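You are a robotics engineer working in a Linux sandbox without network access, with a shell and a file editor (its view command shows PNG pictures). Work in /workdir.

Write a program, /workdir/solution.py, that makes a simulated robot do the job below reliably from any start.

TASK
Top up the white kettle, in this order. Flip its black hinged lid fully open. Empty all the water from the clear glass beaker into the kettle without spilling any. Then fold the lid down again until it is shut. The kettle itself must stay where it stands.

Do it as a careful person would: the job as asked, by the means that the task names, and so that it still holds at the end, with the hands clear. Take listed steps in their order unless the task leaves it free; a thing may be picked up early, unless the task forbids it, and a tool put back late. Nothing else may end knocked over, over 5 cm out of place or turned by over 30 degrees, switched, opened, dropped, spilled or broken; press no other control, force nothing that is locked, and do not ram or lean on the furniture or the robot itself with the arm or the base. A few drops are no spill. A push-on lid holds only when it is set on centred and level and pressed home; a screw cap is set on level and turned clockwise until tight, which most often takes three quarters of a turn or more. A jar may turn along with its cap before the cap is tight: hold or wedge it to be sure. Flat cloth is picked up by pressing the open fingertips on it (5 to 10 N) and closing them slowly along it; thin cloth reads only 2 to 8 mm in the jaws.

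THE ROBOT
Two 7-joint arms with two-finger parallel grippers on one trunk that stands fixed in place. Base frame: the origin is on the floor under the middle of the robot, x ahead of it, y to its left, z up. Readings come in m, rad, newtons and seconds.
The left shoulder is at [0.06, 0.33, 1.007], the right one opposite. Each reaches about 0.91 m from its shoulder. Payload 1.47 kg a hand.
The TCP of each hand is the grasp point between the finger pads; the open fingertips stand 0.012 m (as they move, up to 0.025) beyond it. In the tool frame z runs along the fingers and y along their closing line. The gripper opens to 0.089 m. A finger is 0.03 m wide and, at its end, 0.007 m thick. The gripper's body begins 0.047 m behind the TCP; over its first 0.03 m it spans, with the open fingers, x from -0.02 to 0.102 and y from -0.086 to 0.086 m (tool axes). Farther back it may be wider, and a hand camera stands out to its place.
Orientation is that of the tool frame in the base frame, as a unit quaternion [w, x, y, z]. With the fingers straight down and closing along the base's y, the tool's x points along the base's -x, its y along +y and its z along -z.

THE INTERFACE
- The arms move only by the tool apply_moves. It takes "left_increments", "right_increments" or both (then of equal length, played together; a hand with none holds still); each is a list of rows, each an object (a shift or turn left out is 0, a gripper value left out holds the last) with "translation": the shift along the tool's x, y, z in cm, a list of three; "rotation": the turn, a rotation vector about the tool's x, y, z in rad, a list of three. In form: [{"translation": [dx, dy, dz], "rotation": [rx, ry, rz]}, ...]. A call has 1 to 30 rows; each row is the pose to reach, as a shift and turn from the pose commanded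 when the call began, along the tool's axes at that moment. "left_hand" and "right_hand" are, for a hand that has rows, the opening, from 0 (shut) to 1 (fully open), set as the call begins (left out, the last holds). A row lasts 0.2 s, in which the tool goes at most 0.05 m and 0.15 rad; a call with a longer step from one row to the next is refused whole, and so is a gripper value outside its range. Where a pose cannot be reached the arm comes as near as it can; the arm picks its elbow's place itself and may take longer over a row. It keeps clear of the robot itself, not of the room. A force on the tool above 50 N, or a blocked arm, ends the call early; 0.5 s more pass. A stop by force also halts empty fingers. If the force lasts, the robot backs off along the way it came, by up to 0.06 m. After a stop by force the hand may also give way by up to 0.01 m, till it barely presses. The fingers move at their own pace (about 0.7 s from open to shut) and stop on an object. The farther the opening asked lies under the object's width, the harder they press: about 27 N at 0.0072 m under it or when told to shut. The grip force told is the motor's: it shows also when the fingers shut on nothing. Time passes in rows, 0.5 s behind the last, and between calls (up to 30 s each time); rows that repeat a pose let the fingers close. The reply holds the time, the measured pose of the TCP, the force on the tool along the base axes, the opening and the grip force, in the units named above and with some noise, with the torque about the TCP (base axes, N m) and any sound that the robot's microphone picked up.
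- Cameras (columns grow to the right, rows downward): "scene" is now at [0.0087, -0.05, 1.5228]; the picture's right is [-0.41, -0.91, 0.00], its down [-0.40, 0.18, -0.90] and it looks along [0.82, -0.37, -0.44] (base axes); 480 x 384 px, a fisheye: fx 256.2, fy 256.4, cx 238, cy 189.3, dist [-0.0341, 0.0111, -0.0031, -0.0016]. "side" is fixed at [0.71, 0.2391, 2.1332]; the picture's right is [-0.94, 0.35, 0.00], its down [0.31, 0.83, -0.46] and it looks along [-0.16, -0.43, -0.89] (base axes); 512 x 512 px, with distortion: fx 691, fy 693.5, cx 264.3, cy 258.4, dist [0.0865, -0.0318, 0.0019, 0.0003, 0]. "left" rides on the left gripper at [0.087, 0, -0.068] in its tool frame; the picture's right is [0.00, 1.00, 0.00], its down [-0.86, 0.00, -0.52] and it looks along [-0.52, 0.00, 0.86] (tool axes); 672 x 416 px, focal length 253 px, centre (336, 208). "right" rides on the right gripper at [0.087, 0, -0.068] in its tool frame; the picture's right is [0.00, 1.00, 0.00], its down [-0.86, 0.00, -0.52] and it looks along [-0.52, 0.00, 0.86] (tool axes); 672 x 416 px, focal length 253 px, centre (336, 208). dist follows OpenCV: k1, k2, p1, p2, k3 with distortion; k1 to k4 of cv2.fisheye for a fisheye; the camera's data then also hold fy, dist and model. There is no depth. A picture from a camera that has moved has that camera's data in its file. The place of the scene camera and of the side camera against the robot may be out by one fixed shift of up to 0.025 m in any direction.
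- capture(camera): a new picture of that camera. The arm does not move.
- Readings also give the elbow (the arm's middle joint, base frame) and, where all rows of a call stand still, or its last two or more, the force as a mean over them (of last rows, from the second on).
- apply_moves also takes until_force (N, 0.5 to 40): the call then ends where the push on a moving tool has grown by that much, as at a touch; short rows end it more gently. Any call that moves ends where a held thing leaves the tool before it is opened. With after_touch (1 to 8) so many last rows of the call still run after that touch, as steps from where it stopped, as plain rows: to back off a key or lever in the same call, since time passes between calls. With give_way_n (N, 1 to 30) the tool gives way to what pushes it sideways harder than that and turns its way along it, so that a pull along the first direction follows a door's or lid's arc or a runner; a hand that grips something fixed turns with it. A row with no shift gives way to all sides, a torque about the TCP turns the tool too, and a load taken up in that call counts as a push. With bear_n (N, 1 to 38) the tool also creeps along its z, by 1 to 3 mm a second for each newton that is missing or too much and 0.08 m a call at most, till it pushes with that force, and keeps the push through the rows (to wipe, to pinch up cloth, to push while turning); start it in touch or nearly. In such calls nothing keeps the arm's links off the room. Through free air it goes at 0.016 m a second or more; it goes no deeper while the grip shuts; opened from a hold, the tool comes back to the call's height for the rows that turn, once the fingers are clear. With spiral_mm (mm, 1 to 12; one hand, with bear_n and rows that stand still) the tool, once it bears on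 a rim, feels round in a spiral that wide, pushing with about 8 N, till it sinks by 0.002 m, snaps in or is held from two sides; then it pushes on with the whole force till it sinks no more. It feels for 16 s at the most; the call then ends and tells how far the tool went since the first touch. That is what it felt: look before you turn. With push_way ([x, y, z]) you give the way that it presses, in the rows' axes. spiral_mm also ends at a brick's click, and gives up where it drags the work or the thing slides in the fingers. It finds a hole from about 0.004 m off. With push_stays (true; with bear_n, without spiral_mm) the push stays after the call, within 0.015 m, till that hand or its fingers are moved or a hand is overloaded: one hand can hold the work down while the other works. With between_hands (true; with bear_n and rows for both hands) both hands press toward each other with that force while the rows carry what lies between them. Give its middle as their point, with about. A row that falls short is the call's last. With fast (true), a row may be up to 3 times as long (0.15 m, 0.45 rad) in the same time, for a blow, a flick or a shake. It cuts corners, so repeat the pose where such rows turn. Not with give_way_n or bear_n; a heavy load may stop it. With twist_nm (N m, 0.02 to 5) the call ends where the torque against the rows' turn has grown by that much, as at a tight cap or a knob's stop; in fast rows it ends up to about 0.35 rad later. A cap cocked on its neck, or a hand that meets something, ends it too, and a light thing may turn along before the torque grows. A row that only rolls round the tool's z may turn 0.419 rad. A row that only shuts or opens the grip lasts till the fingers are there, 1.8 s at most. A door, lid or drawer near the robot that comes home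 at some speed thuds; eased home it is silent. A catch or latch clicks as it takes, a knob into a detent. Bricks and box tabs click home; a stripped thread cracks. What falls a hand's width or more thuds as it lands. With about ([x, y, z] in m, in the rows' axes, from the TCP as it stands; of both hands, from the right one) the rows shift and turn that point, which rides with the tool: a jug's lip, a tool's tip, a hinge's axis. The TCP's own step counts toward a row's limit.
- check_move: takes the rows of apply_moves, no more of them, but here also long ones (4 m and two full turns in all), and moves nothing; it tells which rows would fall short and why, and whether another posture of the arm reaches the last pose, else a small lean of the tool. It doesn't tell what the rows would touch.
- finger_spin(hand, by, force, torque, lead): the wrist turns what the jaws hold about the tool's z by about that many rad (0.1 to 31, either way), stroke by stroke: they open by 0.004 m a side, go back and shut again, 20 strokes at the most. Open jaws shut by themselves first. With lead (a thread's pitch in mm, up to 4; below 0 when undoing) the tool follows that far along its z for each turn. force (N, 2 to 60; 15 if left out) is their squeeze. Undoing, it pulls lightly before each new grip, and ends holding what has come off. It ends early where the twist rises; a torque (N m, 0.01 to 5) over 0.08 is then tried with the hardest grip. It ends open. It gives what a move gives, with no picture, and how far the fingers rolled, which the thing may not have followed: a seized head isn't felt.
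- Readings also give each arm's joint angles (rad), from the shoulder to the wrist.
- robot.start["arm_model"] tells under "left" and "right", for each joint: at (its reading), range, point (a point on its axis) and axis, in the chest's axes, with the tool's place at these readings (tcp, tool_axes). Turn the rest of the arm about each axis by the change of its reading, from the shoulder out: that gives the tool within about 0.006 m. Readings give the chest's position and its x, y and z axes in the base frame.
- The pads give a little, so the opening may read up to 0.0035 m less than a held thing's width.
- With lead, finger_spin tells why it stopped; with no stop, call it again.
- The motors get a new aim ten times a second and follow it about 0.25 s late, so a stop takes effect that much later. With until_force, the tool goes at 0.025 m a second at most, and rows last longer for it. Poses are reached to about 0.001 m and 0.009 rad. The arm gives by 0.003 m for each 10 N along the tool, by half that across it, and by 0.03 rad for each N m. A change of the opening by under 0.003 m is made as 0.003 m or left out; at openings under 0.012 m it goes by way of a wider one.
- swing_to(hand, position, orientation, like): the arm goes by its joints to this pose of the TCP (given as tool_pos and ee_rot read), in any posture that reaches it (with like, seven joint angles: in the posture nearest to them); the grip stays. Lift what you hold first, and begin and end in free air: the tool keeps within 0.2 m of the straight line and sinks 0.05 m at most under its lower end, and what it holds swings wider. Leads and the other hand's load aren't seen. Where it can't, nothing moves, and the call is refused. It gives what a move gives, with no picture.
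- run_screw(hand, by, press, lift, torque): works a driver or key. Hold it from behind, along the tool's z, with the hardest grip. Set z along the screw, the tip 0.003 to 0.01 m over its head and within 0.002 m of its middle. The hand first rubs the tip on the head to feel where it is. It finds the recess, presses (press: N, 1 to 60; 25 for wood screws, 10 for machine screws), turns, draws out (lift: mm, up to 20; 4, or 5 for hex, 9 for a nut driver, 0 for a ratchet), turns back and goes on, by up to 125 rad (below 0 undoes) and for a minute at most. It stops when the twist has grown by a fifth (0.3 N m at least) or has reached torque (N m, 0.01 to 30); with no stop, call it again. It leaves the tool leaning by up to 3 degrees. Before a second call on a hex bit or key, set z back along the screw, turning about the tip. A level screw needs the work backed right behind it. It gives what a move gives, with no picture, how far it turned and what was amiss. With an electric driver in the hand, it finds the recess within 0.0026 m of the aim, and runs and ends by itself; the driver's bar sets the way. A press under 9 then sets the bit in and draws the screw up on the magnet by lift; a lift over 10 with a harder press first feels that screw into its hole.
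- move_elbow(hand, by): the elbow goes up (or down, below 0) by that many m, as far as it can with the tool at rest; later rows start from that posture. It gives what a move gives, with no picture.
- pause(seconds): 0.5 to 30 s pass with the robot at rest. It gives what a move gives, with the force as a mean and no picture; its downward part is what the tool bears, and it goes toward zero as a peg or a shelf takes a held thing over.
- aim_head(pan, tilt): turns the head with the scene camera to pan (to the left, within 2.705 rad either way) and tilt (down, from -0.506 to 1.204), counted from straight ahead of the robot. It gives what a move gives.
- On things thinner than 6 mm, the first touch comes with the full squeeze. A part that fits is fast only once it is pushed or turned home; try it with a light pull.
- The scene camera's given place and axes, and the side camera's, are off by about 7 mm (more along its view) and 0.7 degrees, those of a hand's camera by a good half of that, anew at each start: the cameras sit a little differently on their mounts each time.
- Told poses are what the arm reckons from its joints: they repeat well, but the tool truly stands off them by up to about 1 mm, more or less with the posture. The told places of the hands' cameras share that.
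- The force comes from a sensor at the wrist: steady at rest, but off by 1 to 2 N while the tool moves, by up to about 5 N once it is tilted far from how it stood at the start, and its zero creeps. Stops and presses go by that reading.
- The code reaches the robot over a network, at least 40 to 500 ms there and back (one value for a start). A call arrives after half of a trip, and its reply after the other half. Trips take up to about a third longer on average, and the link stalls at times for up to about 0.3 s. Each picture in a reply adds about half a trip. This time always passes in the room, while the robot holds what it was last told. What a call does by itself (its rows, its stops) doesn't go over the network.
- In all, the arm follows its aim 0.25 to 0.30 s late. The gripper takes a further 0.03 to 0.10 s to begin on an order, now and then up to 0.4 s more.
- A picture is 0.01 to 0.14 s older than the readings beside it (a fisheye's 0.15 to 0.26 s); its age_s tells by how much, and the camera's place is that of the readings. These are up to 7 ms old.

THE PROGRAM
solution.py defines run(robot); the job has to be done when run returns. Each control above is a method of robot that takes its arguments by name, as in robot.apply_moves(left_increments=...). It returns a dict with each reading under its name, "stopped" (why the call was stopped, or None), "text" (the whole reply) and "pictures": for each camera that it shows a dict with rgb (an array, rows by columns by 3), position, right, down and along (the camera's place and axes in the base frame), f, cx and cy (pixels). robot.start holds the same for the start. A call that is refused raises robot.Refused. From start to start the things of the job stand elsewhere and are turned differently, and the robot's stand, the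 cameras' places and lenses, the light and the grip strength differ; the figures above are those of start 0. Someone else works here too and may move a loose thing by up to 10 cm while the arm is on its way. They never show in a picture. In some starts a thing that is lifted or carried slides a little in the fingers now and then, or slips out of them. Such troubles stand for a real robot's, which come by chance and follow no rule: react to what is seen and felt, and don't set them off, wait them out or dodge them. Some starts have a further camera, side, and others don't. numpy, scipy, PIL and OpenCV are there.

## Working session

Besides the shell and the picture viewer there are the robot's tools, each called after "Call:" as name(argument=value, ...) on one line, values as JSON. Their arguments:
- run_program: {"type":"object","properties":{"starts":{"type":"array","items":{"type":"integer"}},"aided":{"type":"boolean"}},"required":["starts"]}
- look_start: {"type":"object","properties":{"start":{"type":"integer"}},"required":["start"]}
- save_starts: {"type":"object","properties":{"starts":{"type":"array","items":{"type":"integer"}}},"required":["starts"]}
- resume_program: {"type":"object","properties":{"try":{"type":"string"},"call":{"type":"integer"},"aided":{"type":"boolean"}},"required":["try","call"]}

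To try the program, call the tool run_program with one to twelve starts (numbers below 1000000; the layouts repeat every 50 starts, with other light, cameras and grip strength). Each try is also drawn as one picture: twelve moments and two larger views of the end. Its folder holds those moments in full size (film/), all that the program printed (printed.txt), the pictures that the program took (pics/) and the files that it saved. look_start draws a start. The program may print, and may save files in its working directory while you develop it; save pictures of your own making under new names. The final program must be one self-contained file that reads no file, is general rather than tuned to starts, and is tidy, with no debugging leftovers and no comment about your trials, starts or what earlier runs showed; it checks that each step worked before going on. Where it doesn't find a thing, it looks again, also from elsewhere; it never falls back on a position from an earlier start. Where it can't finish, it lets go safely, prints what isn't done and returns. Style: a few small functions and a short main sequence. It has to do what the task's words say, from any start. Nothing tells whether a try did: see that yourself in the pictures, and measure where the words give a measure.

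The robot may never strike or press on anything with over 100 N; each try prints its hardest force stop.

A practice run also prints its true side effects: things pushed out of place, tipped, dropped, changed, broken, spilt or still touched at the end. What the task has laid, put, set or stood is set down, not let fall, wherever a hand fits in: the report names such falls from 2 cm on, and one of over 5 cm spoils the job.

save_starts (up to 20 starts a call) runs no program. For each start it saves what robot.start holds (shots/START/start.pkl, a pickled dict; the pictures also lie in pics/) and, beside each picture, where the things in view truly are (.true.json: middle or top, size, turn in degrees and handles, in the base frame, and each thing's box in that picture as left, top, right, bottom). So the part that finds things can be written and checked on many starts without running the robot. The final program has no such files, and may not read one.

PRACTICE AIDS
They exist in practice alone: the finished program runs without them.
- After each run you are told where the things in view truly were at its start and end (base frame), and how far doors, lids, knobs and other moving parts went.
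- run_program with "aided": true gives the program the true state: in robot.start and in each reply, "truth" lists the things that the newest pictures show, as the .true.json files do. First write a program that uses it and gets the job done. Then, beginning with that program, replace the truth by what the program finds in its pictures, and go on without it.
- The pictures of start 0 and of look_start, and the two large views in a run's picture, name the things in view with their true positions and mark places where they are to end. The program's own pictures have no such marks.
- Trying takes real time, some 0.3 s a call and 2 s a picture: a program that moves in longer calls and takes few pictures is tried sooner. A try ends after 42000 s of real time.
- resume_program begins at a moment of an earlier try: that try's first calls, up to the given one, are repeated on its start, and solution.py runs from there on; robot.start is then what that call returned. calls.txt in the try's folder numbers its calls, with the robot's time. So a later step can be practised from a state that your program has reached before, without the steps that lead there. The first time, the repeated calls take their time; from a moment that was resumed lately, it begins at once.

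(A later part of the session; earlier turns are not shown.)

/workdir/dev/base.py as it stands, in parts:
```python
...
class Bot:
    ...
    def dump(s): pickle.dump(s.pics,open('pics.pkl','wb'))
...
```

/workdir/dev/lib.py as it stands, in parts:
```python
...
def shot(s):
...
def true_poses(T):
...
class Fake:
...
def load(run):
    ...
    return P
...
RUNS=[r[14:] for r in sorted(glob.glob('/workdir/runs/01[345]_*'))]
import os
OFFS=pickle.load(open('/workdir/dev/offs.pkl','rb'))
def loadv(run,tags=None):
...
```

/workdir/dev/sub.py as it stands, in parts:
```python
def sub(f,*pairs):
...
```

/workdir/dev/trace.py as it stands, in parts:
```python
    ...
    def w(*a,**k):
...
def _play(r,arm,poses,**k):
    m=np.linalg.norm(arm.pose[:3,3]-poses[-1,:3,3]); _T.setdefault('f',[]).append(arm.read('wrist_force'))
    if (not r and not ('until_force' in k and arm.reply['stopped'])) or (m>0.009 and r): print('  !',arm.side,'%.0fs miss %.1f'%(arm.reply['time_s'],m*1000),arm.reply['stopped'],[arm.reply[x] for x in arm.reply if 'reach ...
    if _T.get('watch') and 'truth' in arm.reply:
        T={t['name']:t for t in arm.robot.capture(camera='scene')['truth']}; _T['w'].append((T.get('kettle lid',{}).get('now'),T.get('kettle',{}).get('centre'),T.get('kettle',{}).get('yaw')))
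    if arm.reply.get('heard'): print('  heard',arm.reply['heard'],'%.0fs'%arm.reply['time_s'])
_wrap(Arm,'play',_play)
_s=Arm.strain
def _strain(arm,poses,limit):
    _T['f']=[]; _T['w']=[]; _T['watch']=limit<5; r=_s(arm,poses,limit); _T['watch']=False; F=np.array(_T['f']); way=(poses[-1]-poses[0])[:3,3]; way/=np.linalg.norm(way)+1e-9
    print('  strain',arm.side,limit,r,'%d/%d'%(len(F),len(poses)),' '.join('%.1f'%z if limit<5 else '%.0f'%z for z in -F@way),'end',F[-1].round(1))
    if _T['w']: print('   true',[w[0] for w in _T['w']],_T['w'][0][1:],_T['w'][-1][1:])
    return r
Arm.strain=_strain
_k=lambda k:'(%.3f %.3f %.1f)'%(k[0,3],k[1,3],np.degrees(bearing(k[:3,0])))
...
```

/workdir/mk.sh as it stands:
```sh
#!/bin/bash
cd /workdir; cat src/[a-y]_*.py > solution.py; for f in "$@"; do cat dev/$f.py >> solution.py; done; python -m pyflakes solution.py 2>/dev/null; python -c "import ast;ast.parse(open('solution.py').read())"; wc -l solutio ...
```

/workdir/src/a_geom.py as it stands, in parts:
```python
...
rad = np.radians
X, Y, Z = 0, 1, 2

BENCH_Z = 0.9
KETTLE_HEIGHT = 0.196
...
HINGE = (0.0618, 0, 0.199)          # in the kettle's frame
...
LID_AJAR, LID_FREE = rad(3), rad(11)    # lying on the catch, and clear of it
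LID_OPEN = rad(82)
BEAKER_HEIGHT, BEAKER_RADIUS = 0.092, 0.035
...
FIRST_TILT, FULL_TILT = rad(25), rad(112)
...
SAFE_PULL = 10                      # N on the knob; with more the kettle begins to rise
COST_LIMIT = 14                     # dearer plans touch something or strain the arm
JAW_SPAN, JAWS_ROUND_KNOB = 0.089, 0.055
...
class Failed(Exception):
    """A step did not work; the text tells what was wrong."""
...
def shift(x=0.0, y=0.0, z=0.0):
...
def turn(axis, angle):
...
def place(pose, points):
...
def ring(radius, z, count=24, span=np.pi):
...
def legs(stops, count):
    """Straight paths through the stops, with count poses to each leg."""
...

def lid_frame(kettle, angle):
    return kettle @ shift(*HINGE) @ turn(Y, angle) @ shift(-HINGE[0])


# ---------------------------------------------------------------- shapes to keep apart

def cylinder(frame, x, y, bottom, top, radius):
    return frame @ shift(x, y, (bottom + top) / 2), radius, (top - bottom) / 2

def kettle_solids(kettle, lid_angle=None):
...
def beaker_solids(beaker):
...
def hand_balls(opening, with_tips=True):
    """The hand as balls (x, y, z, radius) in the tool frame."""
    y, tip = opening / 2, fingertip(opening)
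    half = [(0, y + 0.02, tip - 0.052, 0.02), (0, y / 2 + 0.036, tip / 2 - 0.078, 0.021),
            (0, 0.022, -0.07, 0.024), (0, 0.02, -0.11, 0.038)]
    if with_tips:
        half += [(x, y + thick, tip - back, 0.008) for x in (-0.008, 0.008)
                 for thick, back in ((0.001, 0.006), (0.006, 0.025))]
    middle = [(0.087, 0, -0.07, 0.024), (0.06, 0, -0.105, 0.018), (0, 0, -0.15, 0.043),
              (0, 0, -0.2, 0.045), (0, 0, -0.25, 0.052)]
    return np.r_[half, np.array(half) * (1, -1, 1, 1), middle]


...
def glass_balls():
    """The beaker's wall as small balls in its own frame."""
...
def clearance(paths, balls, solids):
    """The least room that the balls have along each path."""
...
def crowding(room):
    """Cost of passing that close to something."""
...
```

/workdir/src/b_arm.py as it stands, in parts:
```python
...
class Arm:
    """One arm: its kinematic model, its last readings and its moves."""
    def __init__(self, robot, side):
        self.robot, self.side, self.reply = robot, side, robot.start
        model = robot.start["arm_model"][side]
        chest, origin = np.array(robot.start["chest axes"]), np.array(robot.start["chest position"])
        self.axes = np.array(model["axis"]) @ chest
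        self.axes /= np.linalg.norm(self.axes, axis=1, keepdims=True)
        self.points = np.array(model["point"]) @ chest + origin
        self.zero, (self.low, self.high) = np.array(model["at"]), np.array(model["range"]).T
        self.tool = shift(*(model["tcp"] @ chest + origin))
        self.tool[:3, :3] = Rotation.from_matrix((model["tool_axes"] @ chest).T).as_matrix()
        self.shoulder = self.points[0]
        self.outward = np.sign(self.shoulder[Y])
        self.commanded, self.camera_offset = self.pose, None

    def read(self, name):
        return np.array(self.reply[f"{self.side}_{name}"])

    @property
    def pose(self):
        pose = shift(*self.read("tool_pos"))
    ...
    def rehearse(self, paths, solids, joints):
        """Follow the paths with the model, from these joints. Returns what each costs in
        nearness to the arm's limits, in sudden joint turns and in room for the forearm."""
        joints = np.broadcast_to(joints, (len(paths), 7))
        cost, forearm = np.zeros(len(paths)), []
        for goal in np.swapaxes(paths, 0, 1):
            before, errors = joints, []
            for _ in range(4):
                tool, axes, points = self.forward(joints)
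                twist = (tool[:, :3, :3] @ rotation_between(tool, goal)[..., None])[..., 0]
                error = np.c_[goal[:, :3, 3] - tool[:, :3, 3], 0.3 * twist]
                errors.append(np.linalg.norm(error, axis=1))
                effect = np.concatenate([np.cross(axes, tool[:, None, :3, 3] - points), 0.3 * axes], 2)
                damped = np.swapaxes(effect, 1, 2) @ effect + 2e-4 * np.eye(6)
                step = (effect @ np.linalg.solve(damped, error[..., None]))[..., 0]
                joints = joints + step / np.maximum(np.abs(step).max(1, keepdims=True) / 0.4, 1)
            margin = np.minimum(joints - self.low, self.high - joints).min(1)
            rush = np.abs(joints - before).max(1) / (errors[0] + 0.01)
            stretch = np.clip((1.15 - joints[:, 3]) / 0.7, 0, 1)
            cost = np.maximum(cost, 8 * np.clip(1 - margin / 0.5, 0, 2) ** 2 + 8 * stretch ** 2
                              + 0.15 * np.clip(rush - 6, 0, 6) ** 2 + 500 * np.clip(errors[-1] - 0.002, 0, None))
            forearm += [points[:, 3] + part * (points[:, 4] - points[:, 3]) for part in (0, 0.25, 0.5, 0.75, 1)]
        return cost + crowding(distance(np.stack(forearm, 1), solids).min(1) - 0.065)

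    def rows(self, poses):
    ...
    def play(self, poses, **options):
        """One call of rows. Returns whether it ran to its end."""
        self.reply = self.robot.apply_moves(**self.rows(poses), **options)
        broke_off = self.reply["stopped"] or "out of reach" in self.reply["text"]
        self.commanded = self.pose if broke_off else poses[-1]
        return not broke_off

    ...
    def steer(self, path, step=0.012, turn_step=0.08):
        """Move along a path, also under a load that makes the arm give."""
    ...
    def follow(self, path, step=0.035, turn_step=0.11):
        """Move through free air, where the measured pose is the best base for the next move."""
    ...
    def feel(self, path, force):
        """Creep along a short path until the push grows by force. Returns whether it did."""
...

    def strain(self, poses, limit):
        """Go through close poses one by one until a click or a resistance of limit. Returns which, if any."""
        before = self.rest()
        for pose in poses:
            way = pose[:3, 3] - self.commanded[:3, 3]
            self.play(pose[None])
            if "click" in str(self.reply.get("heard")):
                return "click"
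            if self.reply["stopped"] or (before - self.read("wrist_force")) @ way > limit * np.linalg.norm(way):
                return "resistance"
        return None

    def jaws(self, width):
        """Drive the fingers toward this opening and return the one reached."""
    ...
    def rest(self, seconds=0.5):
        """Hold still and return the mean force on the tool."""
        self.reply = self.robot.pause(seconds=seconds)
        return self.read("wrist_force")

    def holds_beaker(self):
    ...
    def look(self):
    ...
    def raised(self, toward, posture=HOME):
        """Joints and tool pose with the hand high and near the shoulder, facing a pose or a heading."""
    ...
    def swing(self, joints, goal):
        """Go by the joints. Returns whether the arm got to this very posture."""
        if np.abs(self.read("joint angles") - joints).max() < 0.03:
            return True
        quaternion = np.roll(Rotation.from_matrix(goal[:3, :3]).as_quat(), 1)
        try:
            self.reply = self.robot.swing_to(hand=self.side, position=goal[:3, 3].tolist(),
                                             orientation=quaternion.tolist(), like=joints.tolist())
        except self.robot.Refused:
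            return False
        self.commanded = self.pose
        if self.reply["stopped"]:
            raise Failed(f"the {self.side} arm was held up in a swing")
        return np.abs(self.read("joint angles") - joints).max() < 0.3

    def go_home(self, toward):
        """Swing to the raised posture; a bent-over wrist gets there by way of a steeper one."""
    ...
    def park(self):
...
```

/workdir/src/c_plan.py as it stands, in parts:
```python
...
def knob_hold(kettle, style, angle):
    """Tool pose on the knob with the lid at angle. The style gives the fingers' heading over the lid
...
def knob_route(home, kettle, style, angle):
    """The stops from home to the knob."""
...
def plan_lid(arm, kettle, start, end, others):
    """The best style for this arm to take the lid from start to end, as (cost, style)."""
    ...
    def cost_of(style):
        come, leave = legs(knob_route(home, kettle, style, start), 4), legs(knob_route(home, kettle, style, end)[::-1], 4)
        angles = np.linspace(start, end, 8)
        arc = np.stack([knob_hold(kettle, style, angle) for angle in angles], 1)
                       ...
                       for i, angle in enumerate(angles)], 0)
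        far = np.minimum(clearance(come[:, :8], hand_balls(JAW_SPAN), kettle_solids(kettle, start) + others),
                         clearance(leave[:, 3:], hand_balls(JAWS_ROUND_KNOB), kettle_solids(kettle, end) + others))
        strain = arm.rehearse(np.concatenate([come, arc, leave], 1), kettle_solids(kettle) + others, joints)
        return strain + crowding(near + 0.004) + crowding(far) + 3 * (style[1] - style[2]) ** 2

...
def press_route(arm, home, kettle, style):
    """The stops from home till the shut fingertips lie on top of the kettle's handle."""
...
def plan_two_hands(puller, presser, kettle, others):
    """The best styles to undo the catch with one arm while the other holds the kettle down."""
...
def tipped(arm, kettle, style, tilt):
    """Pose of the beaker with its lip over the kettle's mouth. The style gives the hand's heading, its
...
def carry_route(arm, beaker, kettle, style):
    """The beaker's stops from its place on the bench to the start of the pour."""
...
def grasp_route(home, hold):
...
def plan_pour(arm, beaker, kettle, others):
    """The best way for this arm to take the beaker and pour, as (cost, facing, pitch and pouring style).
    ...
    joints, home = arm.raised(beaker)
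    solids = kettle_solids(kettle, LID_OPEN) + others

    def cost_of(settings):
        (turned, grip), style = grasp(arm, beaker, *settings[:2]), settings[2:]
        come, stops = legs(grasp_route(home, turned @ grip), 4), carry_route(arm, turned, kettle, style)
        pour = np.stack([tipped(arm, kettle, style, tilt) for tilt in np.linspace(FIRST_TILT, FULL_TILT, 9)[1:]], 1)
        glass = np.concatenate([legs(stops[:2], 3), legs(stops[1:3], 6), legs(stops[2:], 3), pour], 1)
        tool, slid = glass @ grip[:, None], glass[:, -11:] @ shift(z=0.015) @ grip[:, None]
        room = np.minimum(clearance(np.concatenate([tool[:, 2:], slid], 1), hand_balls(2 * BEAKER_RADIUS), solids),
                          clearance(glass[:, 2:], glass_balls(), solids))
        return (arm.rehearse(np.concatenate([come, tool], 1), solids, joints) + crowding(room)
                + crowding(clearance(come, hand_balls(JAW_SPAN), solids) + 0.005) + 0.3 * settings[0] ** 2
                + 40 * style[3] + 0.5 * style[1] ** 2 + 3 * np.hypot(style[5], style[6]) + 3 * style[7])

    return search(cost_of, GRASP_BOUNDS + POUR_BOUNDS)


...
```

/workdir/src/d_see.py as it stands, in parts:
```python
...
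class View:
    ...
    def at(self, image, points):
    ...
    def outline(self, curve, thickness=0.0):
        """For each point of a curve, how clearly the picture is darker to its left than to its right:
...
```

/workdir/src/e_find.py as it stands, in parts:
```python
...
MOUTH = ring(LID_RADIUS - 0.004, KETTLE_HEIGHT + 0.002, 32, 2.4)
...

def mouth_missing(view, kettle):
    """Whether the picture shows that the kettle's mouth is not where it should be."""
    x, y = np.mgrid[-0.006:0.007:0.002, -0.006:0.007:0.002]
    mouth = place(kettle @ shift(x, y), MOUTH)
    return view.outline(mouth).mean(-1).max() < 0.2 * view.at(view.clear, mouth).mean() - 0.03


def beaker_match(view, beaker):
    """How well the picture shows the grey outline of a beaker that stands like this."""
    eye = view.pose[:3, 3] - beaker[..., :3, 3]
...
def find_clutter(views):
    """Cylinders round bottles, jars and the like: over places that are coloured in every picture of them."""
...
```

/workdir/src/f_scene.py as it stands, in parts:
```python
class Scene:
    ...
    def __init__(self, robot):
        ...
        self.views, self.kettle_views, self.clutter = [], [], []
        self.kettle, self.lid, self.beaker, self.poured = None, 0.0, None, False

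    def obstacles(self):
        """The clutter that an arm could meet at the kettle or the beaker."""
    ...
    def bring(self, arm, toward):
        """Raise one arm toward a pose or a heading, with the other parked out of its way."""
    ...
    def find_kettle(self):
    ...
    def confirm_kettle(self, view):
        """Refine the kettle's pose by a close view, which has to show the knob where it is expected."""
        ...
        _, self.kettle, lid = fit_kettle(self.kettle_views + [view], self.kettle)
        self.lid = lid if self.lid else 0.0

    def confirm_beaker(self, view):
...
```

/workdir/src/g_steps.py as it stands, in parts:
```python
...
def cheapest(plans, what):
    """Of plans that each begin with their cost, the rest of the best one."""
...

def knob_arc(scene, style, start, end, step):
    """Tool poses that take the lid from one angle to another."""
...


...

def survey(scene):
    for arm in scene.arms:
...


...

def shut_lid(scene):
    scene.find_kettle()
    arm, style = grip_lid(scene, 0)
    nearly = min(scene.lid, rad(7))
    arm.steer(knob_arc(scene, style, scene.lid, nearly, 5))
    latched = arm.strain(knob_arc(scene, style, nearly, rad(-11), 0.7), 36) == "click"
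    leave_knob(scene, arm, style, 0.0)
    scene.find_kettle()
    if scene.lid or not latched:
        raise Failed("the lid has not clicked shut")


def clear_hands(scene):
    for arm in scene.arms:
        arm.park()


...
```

View /workdir/v/sheet.png

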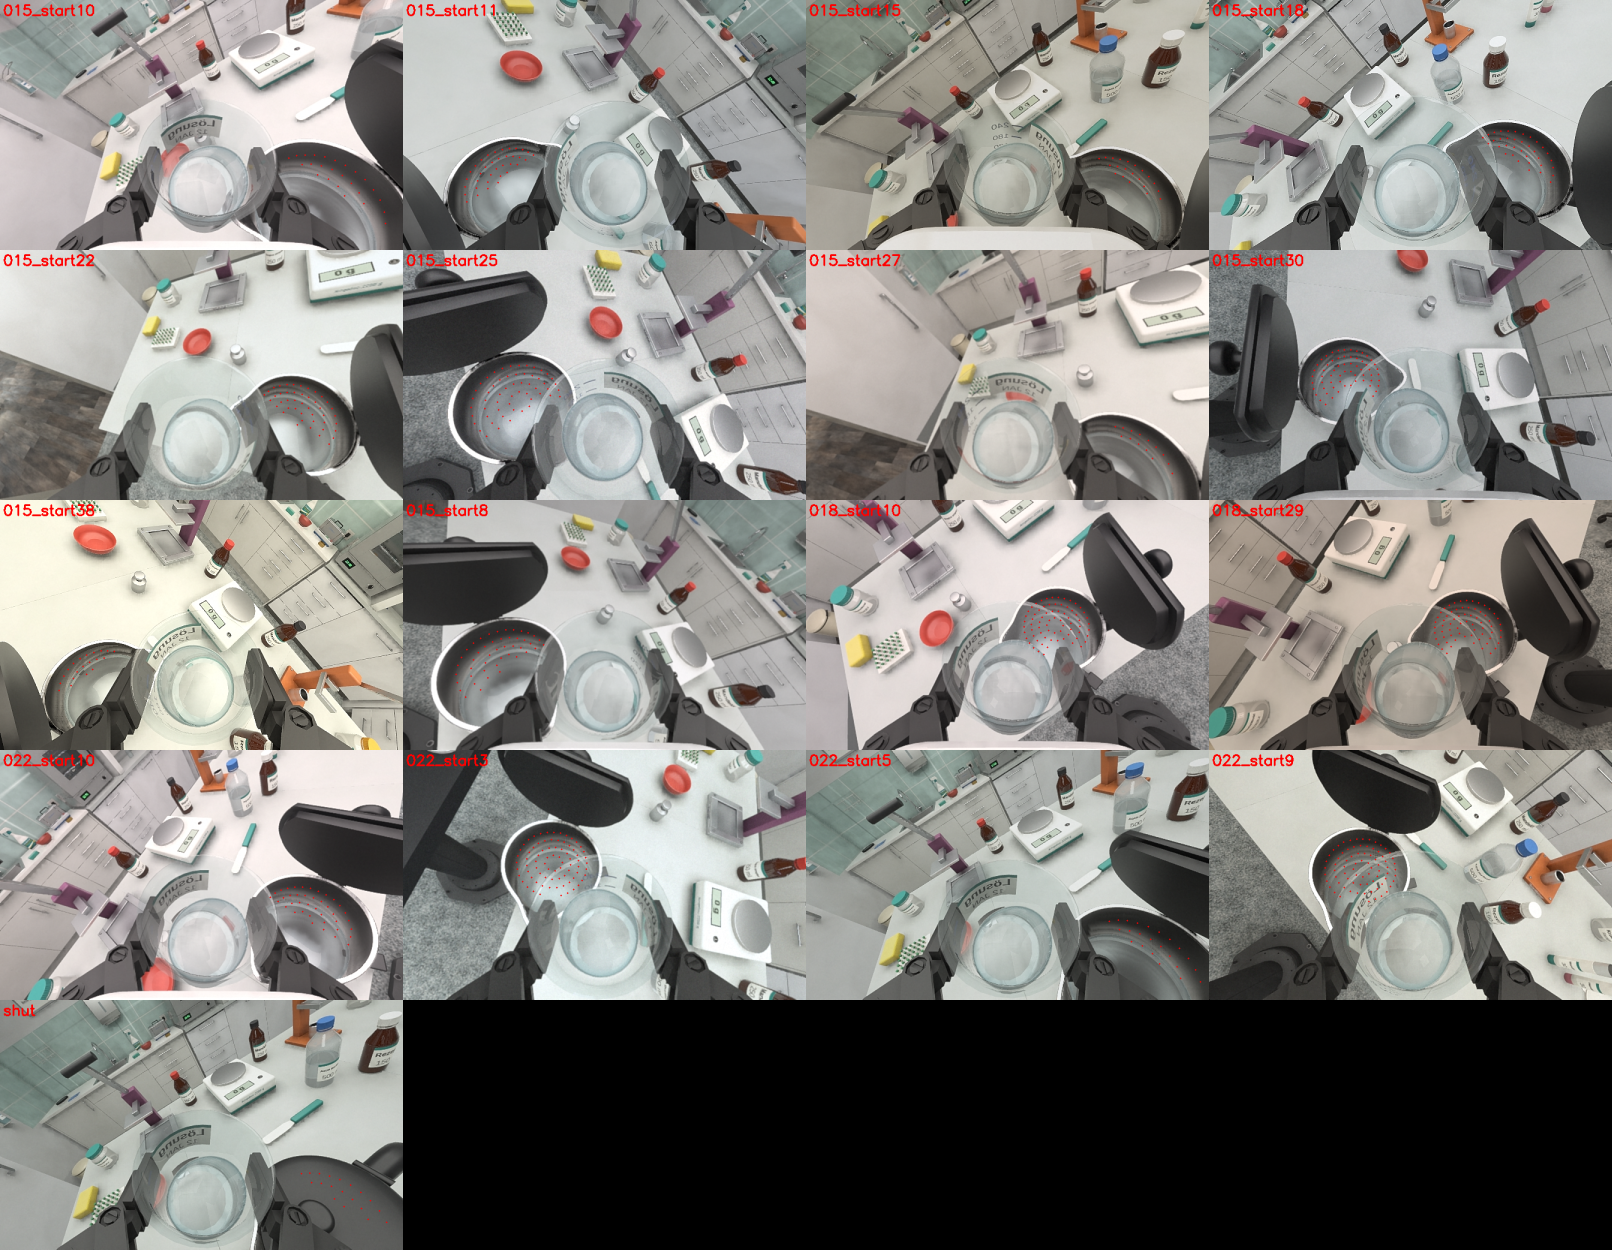

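```bash
cd /workdir && python - <<'E'
import sys; sys.path.insert(0,'/workdir/dev')
from sub import sub
sub('src/a_geom.py',
('''            (0, 0.022, -0.07, 0.024), (0, 0.02, -0.11, 0.038)]''','''            (0, 0.022, -0.07, 0.026), (0, 0.021, -0.113, 0.042)]'''),
('''    middle = [(0.087, 0, -0.07, 0.024), (0.06, 0, -0.105, 0.018), (0, 0, -0.15, 0.043),
              (0, 0, -0.2, 0.045), (0, 0, -0.25, 0.052)]''',
'''    middle = [(0.094, 0, -0.078, 0.025), (0.06, 0, -0.105, 0.018), (-0.035, 0, -0.103, 0.029),    # camera, mount
              (0, 0, -0.15, 0.048), (0, 0, -0.2, 0.048), (0, 0, -0.25, 0.052)]'''),
('''def lid_frame(kettle, angle):
    return kettle @ shift(*HINGE) @ turn(Y, angle) @ shift(-HINGE[0])
''','''def lid_frame(kettle, angle):
    return kettle @ shift(*HINGE) @ turn(Y, angle) @ shift(-HINGE[0])


def knob_way(kettle, angle):
    """The direction in which the knob goes as the lid opens."""
    return lid_frame(kettle, angle)[:3, :3] @ (0.295, 0, 0.955)
'''))
sub('src/b_arm.py',
('''        self.commanded, self.camera_offset = self.pose, None
''','''        self.commanded, self.camera_offset = self.pose, None
        self.idle_force, self.clicked = np.zeros(3), False

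    def note(self, reply):
        self.reply = reply
        self.clicked = self.clicked or "click" in str(reply.get("heard"))
'''),
('''            forearm += [points[:, 3] + part * (points[:, 4] - points[:, 3]) for part in (0, 0.25, 0.5, 0.75, 1)]
''','''            forearm += [points[:, 3] + part * (points[:, 4] - points[:, 3]) for part in (0, 0.25, 0.5, 0.75)]
            forearm += [points[:, 4] + side * axes[:, 5] for side in (-0.025, 0.025)]
'''),
('''        self.reply = self.robot.apply_moves(**self.rows(poses), **options)
''','''        self.note(self.robot.apply_moves(**self.rows(poses), **options))
'''),
('''    def strain(self, poses, limit):
        """Go through close poses one by one until a click or a resistance of limit. Returns which, if any."""
        before = self.rest()
        for pose in poses:
            way = pose[:3, 3] - self.commanded[:3, 3]
            self.play(pose[None])
            if "click" in str(self.reply.get("heard")):
                return "click"
            if self.reply["stopped"] or (before - self.read("wrist_force")) @ way > limit * np.linalg.norm(way):
                return "resistance"
        return None
''','''    def strain(self, way, limit, travel):
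        """Push step by step until a click, a force of limit, or till the tool has gone by travel.
        Returns the push at the end."""
        start, step = self.pose[:3, 3], 0.002 if limit > SAFE_PULL else 0.001
        for _ in range(40):
            self.play(shift(*step * way) @ self.commanded[None])
            push = (self.idle_force - self.read("wrist_force")) @ way
            if self.clicked or push > limit or (self.pose[:3, 3] - start) @ way > travel:
                break
        return push
'''),
('''        self.reply = self.robot.pause(seconds=seconds)
        return self.read("wrist_force")
''','''        self.note(self.robot.pause(seconds=seconds))
        return self.read("wrist_force")

    def tare(self):
        """Count forces and clicks from now on."""
        self.idle_force, self.clicked = self.rest(), False

    def holds_knob(self):
        return 0.016 < self.read("opening") < 0.032
'''),
('''            self.reply = self.robot.swing_to(hand=self.side, position=goal[:3, 3].tolist(),
                                             orientation=quaternion.tolist(), like=joints.tolist())
''','''            self.note(self.robot.swing_to(hand=self.side, position=goal[:3, 3].tolist(),
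                                          orientation=quaternion.tolist(), like=joints.tolist()))
'''))
sub('src/c_plan.py',
('''        come, leave = legs(knob_route(home, kettle, style, start), 4), legs(knob_route(home, kettle, style, end)[::-1], 4)
''','''        come = legs(knob_route(home, kettle, style, start), 6)
        leave = legs(knob_route(home, kettle, style, end)[::-1], 6)
'''),
('''        far = np.minimum(clearance(come[:, :8], hand_balls(JAW_SPAN), kettle_solids(kettle, start) + others),
                         clearance(leave[:, 3:], hand_balls(JAWS_ROUND_KNOB), kettle_solids(kettle, end) + others))
        strain = arm.rehearse(np.concatenate([come, arc, leave], 1), kettle_solids(kettle) + others, joints)
''','''        far = np.minimum(clearance(come[:, :12], hand_balls(JAW_SPAN), kettle_solids(kettle, start) + others),
                         clearance(leave[:, 5:], hand_balls(JAWS_ROUND_KNOB), kettle_solids(kettle, end) + others))
        path = np.concatenate([come[:, 1::2], arc, leave[:, 1::2]], 1)
        strain = arm.rehearse(path, kettle_solids(kettle) + others, joints)
'''),
('''        come, stops = legs(grasp_route(home, turned @ grip), 4), carry_route(arm, turned, kettle, style)
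        pour = np.stack([tipped(arm, kettle, style, tilt) for tilt in np.linspace(FIRST_TILT, FULL_TILT, 9)[1:]], 1)
        glass = np.concatenate([legs(stops[:2], 3), legs(stops[1:3], 6), legs(stops[2:], 3), pour], 1)
        tool, slid = glass @ grip[:, None], glass[:, -11:] @ shift(z=0.015) @ grip[:, None]
        room = np.minimum(clearance(np.concatenate([tool[:, 2:], slid], 1), hand_balls(2 * BEAKER_RADIUS), solids),
                          clearance(glass[:, 2:], glass_balls(), solids))
        return (arm.rehearse(np.concatenate([come, tool], 1), solids, joints) + crowding(room)
                + crowding(clearance(come, hand_balls(JAW_SPAN), solids) + 0.005) + 0.3 * settings[0] ** 2
                + 40 * style[3] + 0.5 * style[1] ** 2 + 3 * np.hypot(style[5], style[6]) + 3 * style[7])
''','''        come, stops = legs(grasp_route(home, turned @ grip), 6), carry_route(arm, turned, kettle, style)
        carry = np.concatenate([legs(stops[:2], 6), legs(stops[1:3], 18), legs(stops[2:], 6)], 1)
        pour = np.stack([tipped(arm, kettle, style, tilt) for tilt in np.linspace(FIRST_TILT, FULL_TILT, 9)], 1)
        grip = grip[:, None]
        path = np.concatenate([come[:, 1::2], carry[:, 1::2] @ grip, pour[:, 1:] @ grip], 1)
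        rooms = [clearance(come, hand_balls(JAW_SPAN), solids) + 0.005, room(carry[:, 2:-2], grip) - 0.005,
                 np.minimum(room(pour, grip), room(pour, shift(z=0.015) @ grip))]
        return (arm.rehearse(path, solids, joints) + sum(map(crowding, rooms)) + 0.3 * settings[0] ** 2
                + 40 * style[3] + 0.5 * style[1] ** 2 + 3 * np.hypot(style[5], style[6]) + 3 * style[7])
'''),
('''    solids = kettle_solids(kettle, LID_OPEN) + others

    def cost_of(settings):
''','''    solids = kettle_solids(kettle, LID_OPEN) + others

    def room(glass, grip):
        return np.minimum(clearance(glass @ grip, hand_balls(2 * BEAKER_RADIUS), solids),
                          clearance(glass, glass_balls(), solids))

    def cost_of(settings):
'''))
sub('src/e_find.py',
('''def mouth_missing(view, kettle):
    """Whether the picture shows that the kettle's mouth is not where it should be."""
    x, y = np.mgrid[-0.006:0.007:0.002, -0.006:0.007:0.002]
    mouth = place(kettle @ shift(x, y), MOUTH)
    return view.outline(mouth).mean(-1).max() < 0.2 * view.at(view.clear, mouth).mean() - 0.03
''','''def mouth_missing(view, kettle):
    """Whether the picture shows that the kettle's mouth or its dark, raised lid is not where it should be."""
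    x, y = np.mgrid[-0.006:0.007:0.002, -0.006:0.007:0.002]
    mouth = place(kettle @ shift(x, y), MOUTH)
    lid = place(lid_frame(kettle, LID_OPEN), ring(0.035, 0, 48) + (0.012, 0, 0))
    shades = view.at(view.colour[..., 1], lid)[view.at(view.clear, lid) > 0.99]
    return (view.outline(mouth).mean(-1).max() < 0.2 * view.at(view.clear, mouth).mean() - 0.03
            or len(shades) > 5 and np.median(shades) > 0.6)
'''))
sub('src/f_scene.py',
('''        self.kettle, self.lid, self.beaker, self.poured = None, 0.0, None, False
''','''        self.kettle, self.lid, self.beaker = None, 0.0, None
        self.poured = self.latched = False
'''),
('''        self.lid = lid if self.lid else 0.0
''','''        if self.lid > LID_FREE:
            self.lid = lid
'''))
s=open('/workdir/src/g_steps.py').read()
a=s.index('def knob_arc'); b=s.index('def survey')
s=s[:a]+'''def knob_arc(scene, style, start, end):
    """Tool poses that take the lid from one angle to another."""
    angles = np.linspace(start, end, int(abs(end - start) / rad(5)) + 2)[1:]
    return np.array([knob_hold(scene.kettle, style, angle) for angle in angles])


def near_knob(scene, arm, style):
    arm.go_home(scene.kettle)
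    arm.follow(legs(knob_route(arm.commanded, scene.kettle, style, scene.lid)[:3], 6))


def take_knob(scene, arm, style):
    arm.jaws(JAWS_ROUND_KNOB)
    arm.follow(knob_route(arm.commanded, scene.kettle, style, scene.lid)[2:], 0.012)
    arm.tare()
    arm.jaws(0.013)
    if not arm.holds_knob():
        raise Failed("the fingers missed the knob")


def leave_knob(scene, arm, style, angle):
    scene.lid = angle
    back = knob_route(arm.raised(scene.kettle)[1], scene.kettle, style, angle)[2::-1]
    arm.jaws(JAWS_ROUND_KNOB)
    arm.follow(back[0], 0.015)
    arm.follow(legs(back, 6))
    arm.jaws(JAW_SPAN)


def grip_lid(scene, end):
    """Take the knob with the arm that can best turn the lid to end. Returns that arm and its style."""
    others = scene.obstacles() + beaker_solids(scene.beaker)
    style, arm = cheapest([(*plan_lid(arm, scene.kettle, scene.lid, end, others), arm) for arm in scene.arms],
                          "turn the lid")
    scene.bring(arm, scene.kettle)
    near_knob(scene, arm, style)
    scene.confirm_kettle(arm.look())
    take_knob(scene, arm, style)
    return arm, style


def pull_free(scene, arm, limit):
    """Pull at the knob of the lowered lid with up to limit. Returns whether the lid came out of its catch."""
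    pull = arm.strain(knob_way(scene.kettle, LID_AJAR), limit, 0.009)
    if not arm.holds_knob():
        raise Failed("the knob slipped out of the fingers")
    return pull < 6


def lift_lid(scene):
    """Pull the lid up to its stop. Returns False, with the lid let go, if the kettle would rise with it."""
    arm, style = grip_lid(scene, LID_OPEN)
    if scene.lid < LID_FREE and not pull_free(scene, arm, SAFE_PULL):
        arm.steer(knob_hold(scene.kettle, style, scene.lid), 0.004)
        leave_knob(scene, arm, style, scene.lid)
        return False
    arm.steer(knob_arc(scene, style, max(scene.lid, LID_FREE), LID_OPEN - rad(6)))
    arm.tare()
    arm.steer(knob_hold(scene.kettle, style, LID_OPEN - rad(2)))
    way = knob_way(scene.kettle, LID_OPEN)
    arm.strain(way, 1.6, 0.006)
    arm.steer(shift(*-0.002 * way) @ arm.commanded)
    leave_knob(scene, arm, style, LID_OPEN)
    return True


def undo_catch(scene):
    """Pull the lid out of a stiff catch while the other hand holds the kettle down by its handle."""
    others = scene.obstacles() + beaker_solids(scene.beaker)
    style, press_style, arm, helper = cheapest([(*plan_two_hands(*pair, scene.kettle, others), *pair)
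                                                for pair in (scene.arms, scene.arms[::-1])], "hold the kettle down")
    scene.bring(helper, scene.kettle)
    helper.jaws(0)
    route = press_route(helper, helper.commanded, scene.kettle, press_style)
    helper.follow(legs(route[:3], 6))
    helper.tare()
    if not helper.feel(shift(z=-0.015) @ route[3], 3) or helper.strain(DOWN, 20, 0.01) < 15:
        raise Failed("the helping hand found no hold on the handle")
    near_knob(scene, arm, style)
    take_knob(scene, arm, style)
    freed = pull_free(scene, arm, FULL_FORCE)
    arm.steer(knob_hold(scene.kettle, style, LID_AJAR + rad(1) if freed else 0), 0.004)
    leave_knob(scene, arm, style, LID_AJAR)
    arm.park()
    helper.follow(route[2], 0.015)
    helper.follow(legs(route[2::-1], 6))
    helper.jaws(JAW_SPAN)
    if not freed:
        raise Failed("the catch does not give")


'''+s[b:]
a=s.index('def shut_lid'); b=s.index('def clear_hands')
s=s[:a]+'''def shut_lid(scene):
    scene.find_kettle()
    if scene.lid or not scene.latched:
        arm, style = grip_lid(scene, 0)
        arm.steer(knob_arc(scene, style, scene.lid, LID_AJAR))
        push = arm.strain(-knob_way(scene.kettle, 0), FULL_FORCE, 0.03)
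        scene.latched = arm.clicked or push > FULL_FORCE
        arm.steer(knob_hold(scene.kettle, style, 0))
        leave_knob(scene, arm, style, 0.0)
        scene.find_kettle()
    if scene.lid or not scene.latched:
        raise Failed("the lid has not clicked shut")


'''+s[b:]
open('/workdir/src/g_steps.py','w').write(s)
sub('src/a_geom.py',
('''X, Y, Z = 0, 1, 2
''','''X, Y, Z = 0, 1, 2
DOWN = np.array([0, 0, -1])
'''),
('''COST_LIMIT = 14 ''','''FULL_FORCE = 37                     # N; more than any catch takes
COST_LIMIT = 14 '''))
s=open('/workdir/dev/trace.py').read()
a=s.index('def _strain'); b=s.index('Arm.strain=_strain')
s=s[:a]+'''def _strain(arm,way,limit,travel):
    _T['f']=[]; _T['w']=[]; _T['watch']=limit<5; p=arm.pose[:3,3]; r=_s(arm,way,limit,travel); _T['watch']=False; F=arm.idle_force-np.array(_T['f'])
    print('  strain',arm.side[0],limit,'click' if arm.clicked else '','went %.0f:'%((arm.pose[:3,3]-p)@way*1000),' '.join('%.1f'%z if limit<5 else '%.0f'%z for z in F@way),'side %.0f'%np.linalg.norm(np.cross(F[-1],way)),[w[0] for w in _T['w']] or '')
    return r
'''+s[b:]
s=s.replace("or (m>0.009 and r)","or (m>0.009 and r and len(poses)>1)").replace("    if arm.reply.get('heard'): print","    if arm.reply.get('heard') not in (None,'click'): print")
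open('/workdir/dev/trace.py','w').write(s)
E
cd dev; export OMP_NUM_THREADS=1; cat > t8.py <<'E'
from lib import *
for run,v,K,rgb in pickle.load(open('first.pkl','rb')):
    lid = place(lid_frame(K, LID_OPEN), ring(0.035, 0, 48) + (0.012, 0, 0)); sh=v.at(v.colour[..., 1], lid)[v.at(v.clear, lid) > 0.99]
    print(run,len(sh),np.median(sh).round(2) if len(sh) else None,mouth_missing(v,K))
E
python t8.py; cat tplan.py
```

```text
015_start10 17 0.28 False
015_start11 16 0.35 False
015_start15 10 0.32 False
015_start18 29 0.23 False
015_start22 38 0.29 False
015_start25 48 0.22 False
015_start27 0 None False
015_start30 48 0.3 False
015_start38 15 0.36 False
015_start8 48 0.21 False
018_start10 48 0.21 False
018_start29 48 0.2 False
022_start10 45 0.18 False
022_start3 48 0.19 False
022_start5 26 0.25 False
022_start9 48 0.15 False
shut 27 1.02 True
from lib import *
for run in RUNS[int(sys.argv[1])::2]:
    s=int(run.split('start')[1]); d,T=shot(s); K,B=true_poses(T); out=f'{s:2d} yaw {T["kettle"]["yaw"]:4.0f} '
    cl=find_clutter([p['view'] for p in loadv(run,['survey','over kettle','over beaker'])]); 
    near=[c for c in cl if min(np.linalg.norm((c[0]-P)[:2,3]) for P in(K,B))<0.4]
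    t=time.time(); arms=[Arm(Fake(d),x) for x in('left','right')]
    R=[plan_pour(a,B,K,near) for a in arms]; i=np.argmin([r[0] for r in R]); x=R[i][1]
    out+=f'|| {"LR"[i]} {R[i][0]:4.1f} '+','.join(f'{v:.0f}' for v in np.degrees(x[:5]))+f' H{x[5]:.3f} ox{x[6]:.3f}'
    print(out,f'{time.time()-t:.0f}s',len(cl),[(round(float(np.linalg.norm((c[0]-B)[:2,3])),2),round(float(2*c[2]),2)) for c in near],flush=True)
```

```bash
cd /workdir/dev; export OMP_NUM_THREADS=1; cat > tall.py <<'E'
from lib import *
CL={}
if os.path.exists('clutter.pkl'): CL=pickle.load(open('clutter.pkl','rb'))
for s in range(int(sys.argv[1]),40,2):
    d,T=shot(s); K,B=true_poses(T); out=f'{s:2d} yaw {T["kettle"]["yaw"]:4.0f} y {K[1,3]:5.2f} '
    near=[c for c in CL.get(s,[]) if min(np.linalg.norm((c[0]-P)[:2,3]) for P in(K,B))<0.4]
    t=time.time(); arms=[Arm(Fake(d),x) for x in('left','right')]; O=near+beaker_solids(B)
    out+=' open '+' '.join('%5.1f'%plan_lid(a,K,0,LID_OPEN,O)[0] for a in arms)
    out+=' two '+' '.join('%5.1f'%plan_two_hands(p,q,K,O)[0] for p,q in(arms,arms[::-1]))
    R=[plan_pour(a,B,K,near) for a in arms]; i=np.argmin([r[0] for r in R]); x=R[i][1]
    out+=f' pour {R[0][0]:5.1f} {R[1][0]:5.1f} '+','.join(f'{v:.0f}' for v in np.degrees(x[:5]))+f' H{x[5]:.3f} up{x[9]:.2f}'
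    print(out,f'{time.time()-t:.0f}s',len(near),flush=True)
E
python - <<'E'
from lib import *
CL={int(run.split('start')[1]):find_clutter([p['view'] for p in loadv(run,['survey','over kettle','over beaker'])]) for run in RUNS}
pickle.dump(CL,open('clutter.pkl','wb'))
E
(timeout 550 python tall.py 0 > /tmp/a0 2>&1 &  timeout 550 python tall.py 1 > /tmp/a1 2>&1; wait); cat /tmp/a0 /tmp/a1 | sort -n
```

```text
 0 yaw   25 y -0.14  open   0.0  13.0 two   2.8   0.2 pour 147.7   2.2 4,37,38,30,39 H0.018 up0.05 26s 4
 1 yaw   -4 y  0.08  open   4.7   2.3 two   1.4   2.0 pour   3.3   3.0 -23,34,-60,-36,-41 H0.029 up0.08 25s 3
 2 yaw  163 y  0.13  open   0.7   0.1 two   7.6   0.6 pour   6.0   5.8 21,23,27,8,59 H0.127 up0.06 25s 3
 3 yaw   92 y -0.07  open   0.0   0.0 two  32.9   0.0 pour  15.9   2.5 -39,24,80,21,42 H0.020 up0.07 23s 0
 4 yaw   69 y  0.25  open   0.0  55.7 two  23.6   0.2 pour   4.8   2.8 -23,32,24,9,58 H0.031 up0.07 24s 3
 5 yaw  -82 y  0.19  open   0.0   0.5 two   0.0  73.6 pour   5.8   6.0 9,20,-6,10,-46 H0.118 up0.02 23s 0
 6 yaw -168 y -0.08  open   0.1   0.1 two   1.1   3.3 pour  40.7   6.0 30,25,62,7,59 H0.136 up0.02 25s 3
 7 yaw  162 y  0.02  open   0.6   0.0 two   2.3   0.0 pour  34.2   5.3 -22,20,56,13,37 H0.112 up0.02 25s 3
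 8 yaw  105 y -0.02  open   0.0   0.0 two  56.6   0.0 pour   7.2   4.7 24,22,61,7,60 H0.111 up0.04 25s 3
 9 yaw   29 y -0.09  open   0.0  20.8 two   3.5   0.2 pour  55.4   2.3 22,27,55,2,38 H0.015 up0.06 23s 0
10 yaw -102 y  0.21  open   0.0   0.7 two   0.0 107.6 pour   5.4   7.5 -12,20,-31,-23,-31 H0.111 up0.09 25s 3
11 yaw -179 y  0.13  open   0.5   0.5 two   1.8   5.2 pour   8.0   7.0 15,33,22,20,89 H0.149 up0.03 26s 4
12 yaw   30 y  0.22  open   0.1  79.7 two  32.1   0.5 pour   2.2   2.6 13,23,74,15,39 H0.018 up0.07 23s 0
13 yaw   79 y -0.02  open   0.0   0.0 two   6.2   0.0 pour  52.9   2.6 -21,38,-5,-14,-39 H0.016 up0.07 25s 3
14 yaw   27 y  0.11  open   0.0  50.7 two   7.3   0.4 pour   2.7   2.1 -35,24,-61,-8,-37 H0.017 up0.06 22s 0
15 yaw -152 y -0.01  open   0.0   0.1 two   0.0  11.0 pour  75.4   6.6 -19,30,53,-4,74 H0.148 up0.00 26s 4
16 yaw  100 y -0.16  open   0.1   0.0 two  77.9   0.0 pour  83.3   3.0 14,28,92,16,49 H0.028 up0.03 23s 0
17 yaw  -78 y  0.64  open   0.0  42.2 two   2.0  98.2 pour   4.2  83.0 47,26,-96,17,15 H0.057 up0.07 25s 3
18 yaw -148 y -0.04  open   0.0   0.5 two   0.0  17.8 pour  43.3   6.5 22,34,-51,6,-43 H0.145 up0.09 25s 3
19 yaw   90 y  0.11  open   0.0   0.9 two   1.0   0.0 pour   5.8   3.1 -40,32,47,27,64 H0.040 up0.08 23s 0
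20 yaw  163 y  0.23  open   0.1   2.7 two  23.6   3.0 pour   6.4  13.8 -21,23,65,15,72 H0.132 up0.09 25s 4
21 yaw  106 y -0.06  open   0.0   0.0 two  77.2   0.0 pour 144.8   4.7 18,22,66,14,52 H0.110 up0.04 25s 4
22 yaw  -87 y  0.16  open   0.0   0.3 two   0.0  72.8 pour   8.7   6.1 22,24,-29,-7,-64 H0.127 up0.07 26s 4
23 yaw  104 y -0.18  open   0.4   0.0 two  97.8   0.0 pour 108.1   4.8 -20,30,55,15,89 H0.111 up0.04 23s 0
24 yaw  -73 y  0.00  open   1.1   0.0 two   0.0   1.2 pour   3.9   5.3 -10,29,-70,-31,-33 H0.050 up0.06 22s 0
25 yaw  109 y  0.23  open   0.0   0.7 two   0.9   0.1 pour   4.9   4.5 32,31,18,22,95 H0.064 up0.12 25s 4
26 yaw   83 y  0.13  open   0.0   4.8 two   4.7   0.0 pour 120.2   3.1 -35,27,40,50,54 H0.021 up0.05 23s 0
27 yaw -114 y  0.18  open   0.0   0.4 two   0.0  72.8 pour  55.6   7.0 34,32,-30,-12,-78 H0.150 up0.12 25s 4
28 yaw  -69 y  0.37  open   0.0   4.1 two   0.1 113.5 pour   3.6  19.6 24,20,-69,-26,-54 H0.038 up0.06 25s 3
29 yaw -145 y  0.21  open   0.0   1.0 two   0.0  50.2 pour   5.9  12.0 -24,36,-29,6,-43 H0.134 up0.12 25s 3
30 yaw  178 y -0.01  open   0.1   0.1 two   1.1   0.7 pour  40.6   5.6 -16,27,61,21,51 H0.128 up0.04 25s 3
31 yaw   49 y  0.13  open   0.0  52.1 two  16.9   0.2 pour   4.8   2.4 29,33,35,16,43 H0.018 up0.12 22s 0
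32 yaw  164 y  0.17  open   0.1   0.7 two  17.8   0.7 pour   6.4   6.2 -32,20,14,-9,78 H0.134 up0.11 25s 3
33 yaw   23 y  0.25  open   1.0  91.4 two  45.7   1.0 pour   2.4   4.1 -11,23,67,20,41 H0.018 up0.01 25s 3
34 yaw  -23 y  0.30  open   0.4   0.1 two   0.3   2.0 pour   2.1   5.1 -21,31,13,23,39 H0.017 up0.06 22s 0
35 yaw  107 y -0.00  open   0.0   0.0 two  57.0   0.0 pour  17.8   2.9 -22,30,79,27,52 H0.028 up0.09 22s 0
36 yaw  -14 y -0.11  open  30.3   0.6 two   0.7   4.9 pour   2.8   2.2 39,32,3,31,39 H0.016 up0.06 24s 2
37 yaw  144 y  0.19  open   0.1   1.3 two  61.8   0.2 pour  37.3   6.3 -23,22,9,-9,77 H0.133 up0.01 25s 4
38 yaw  170 y  0.06  open   0.2   0.2 two   7.0   2.5 pour  18.7   6.3 -26,28,23,1,81 H0.141 up0.00 25s 3
39 yaw   42 y -0.08  open   0.0   5.1 two   2.2   0.1 pour   4.9   2.2 48,27,58,12,39 H0.017 up0.06 22s 0
```

```bash
cd /workdir && ./mk.sh trace
```

```text
1107 solution.py
03:14:24
```

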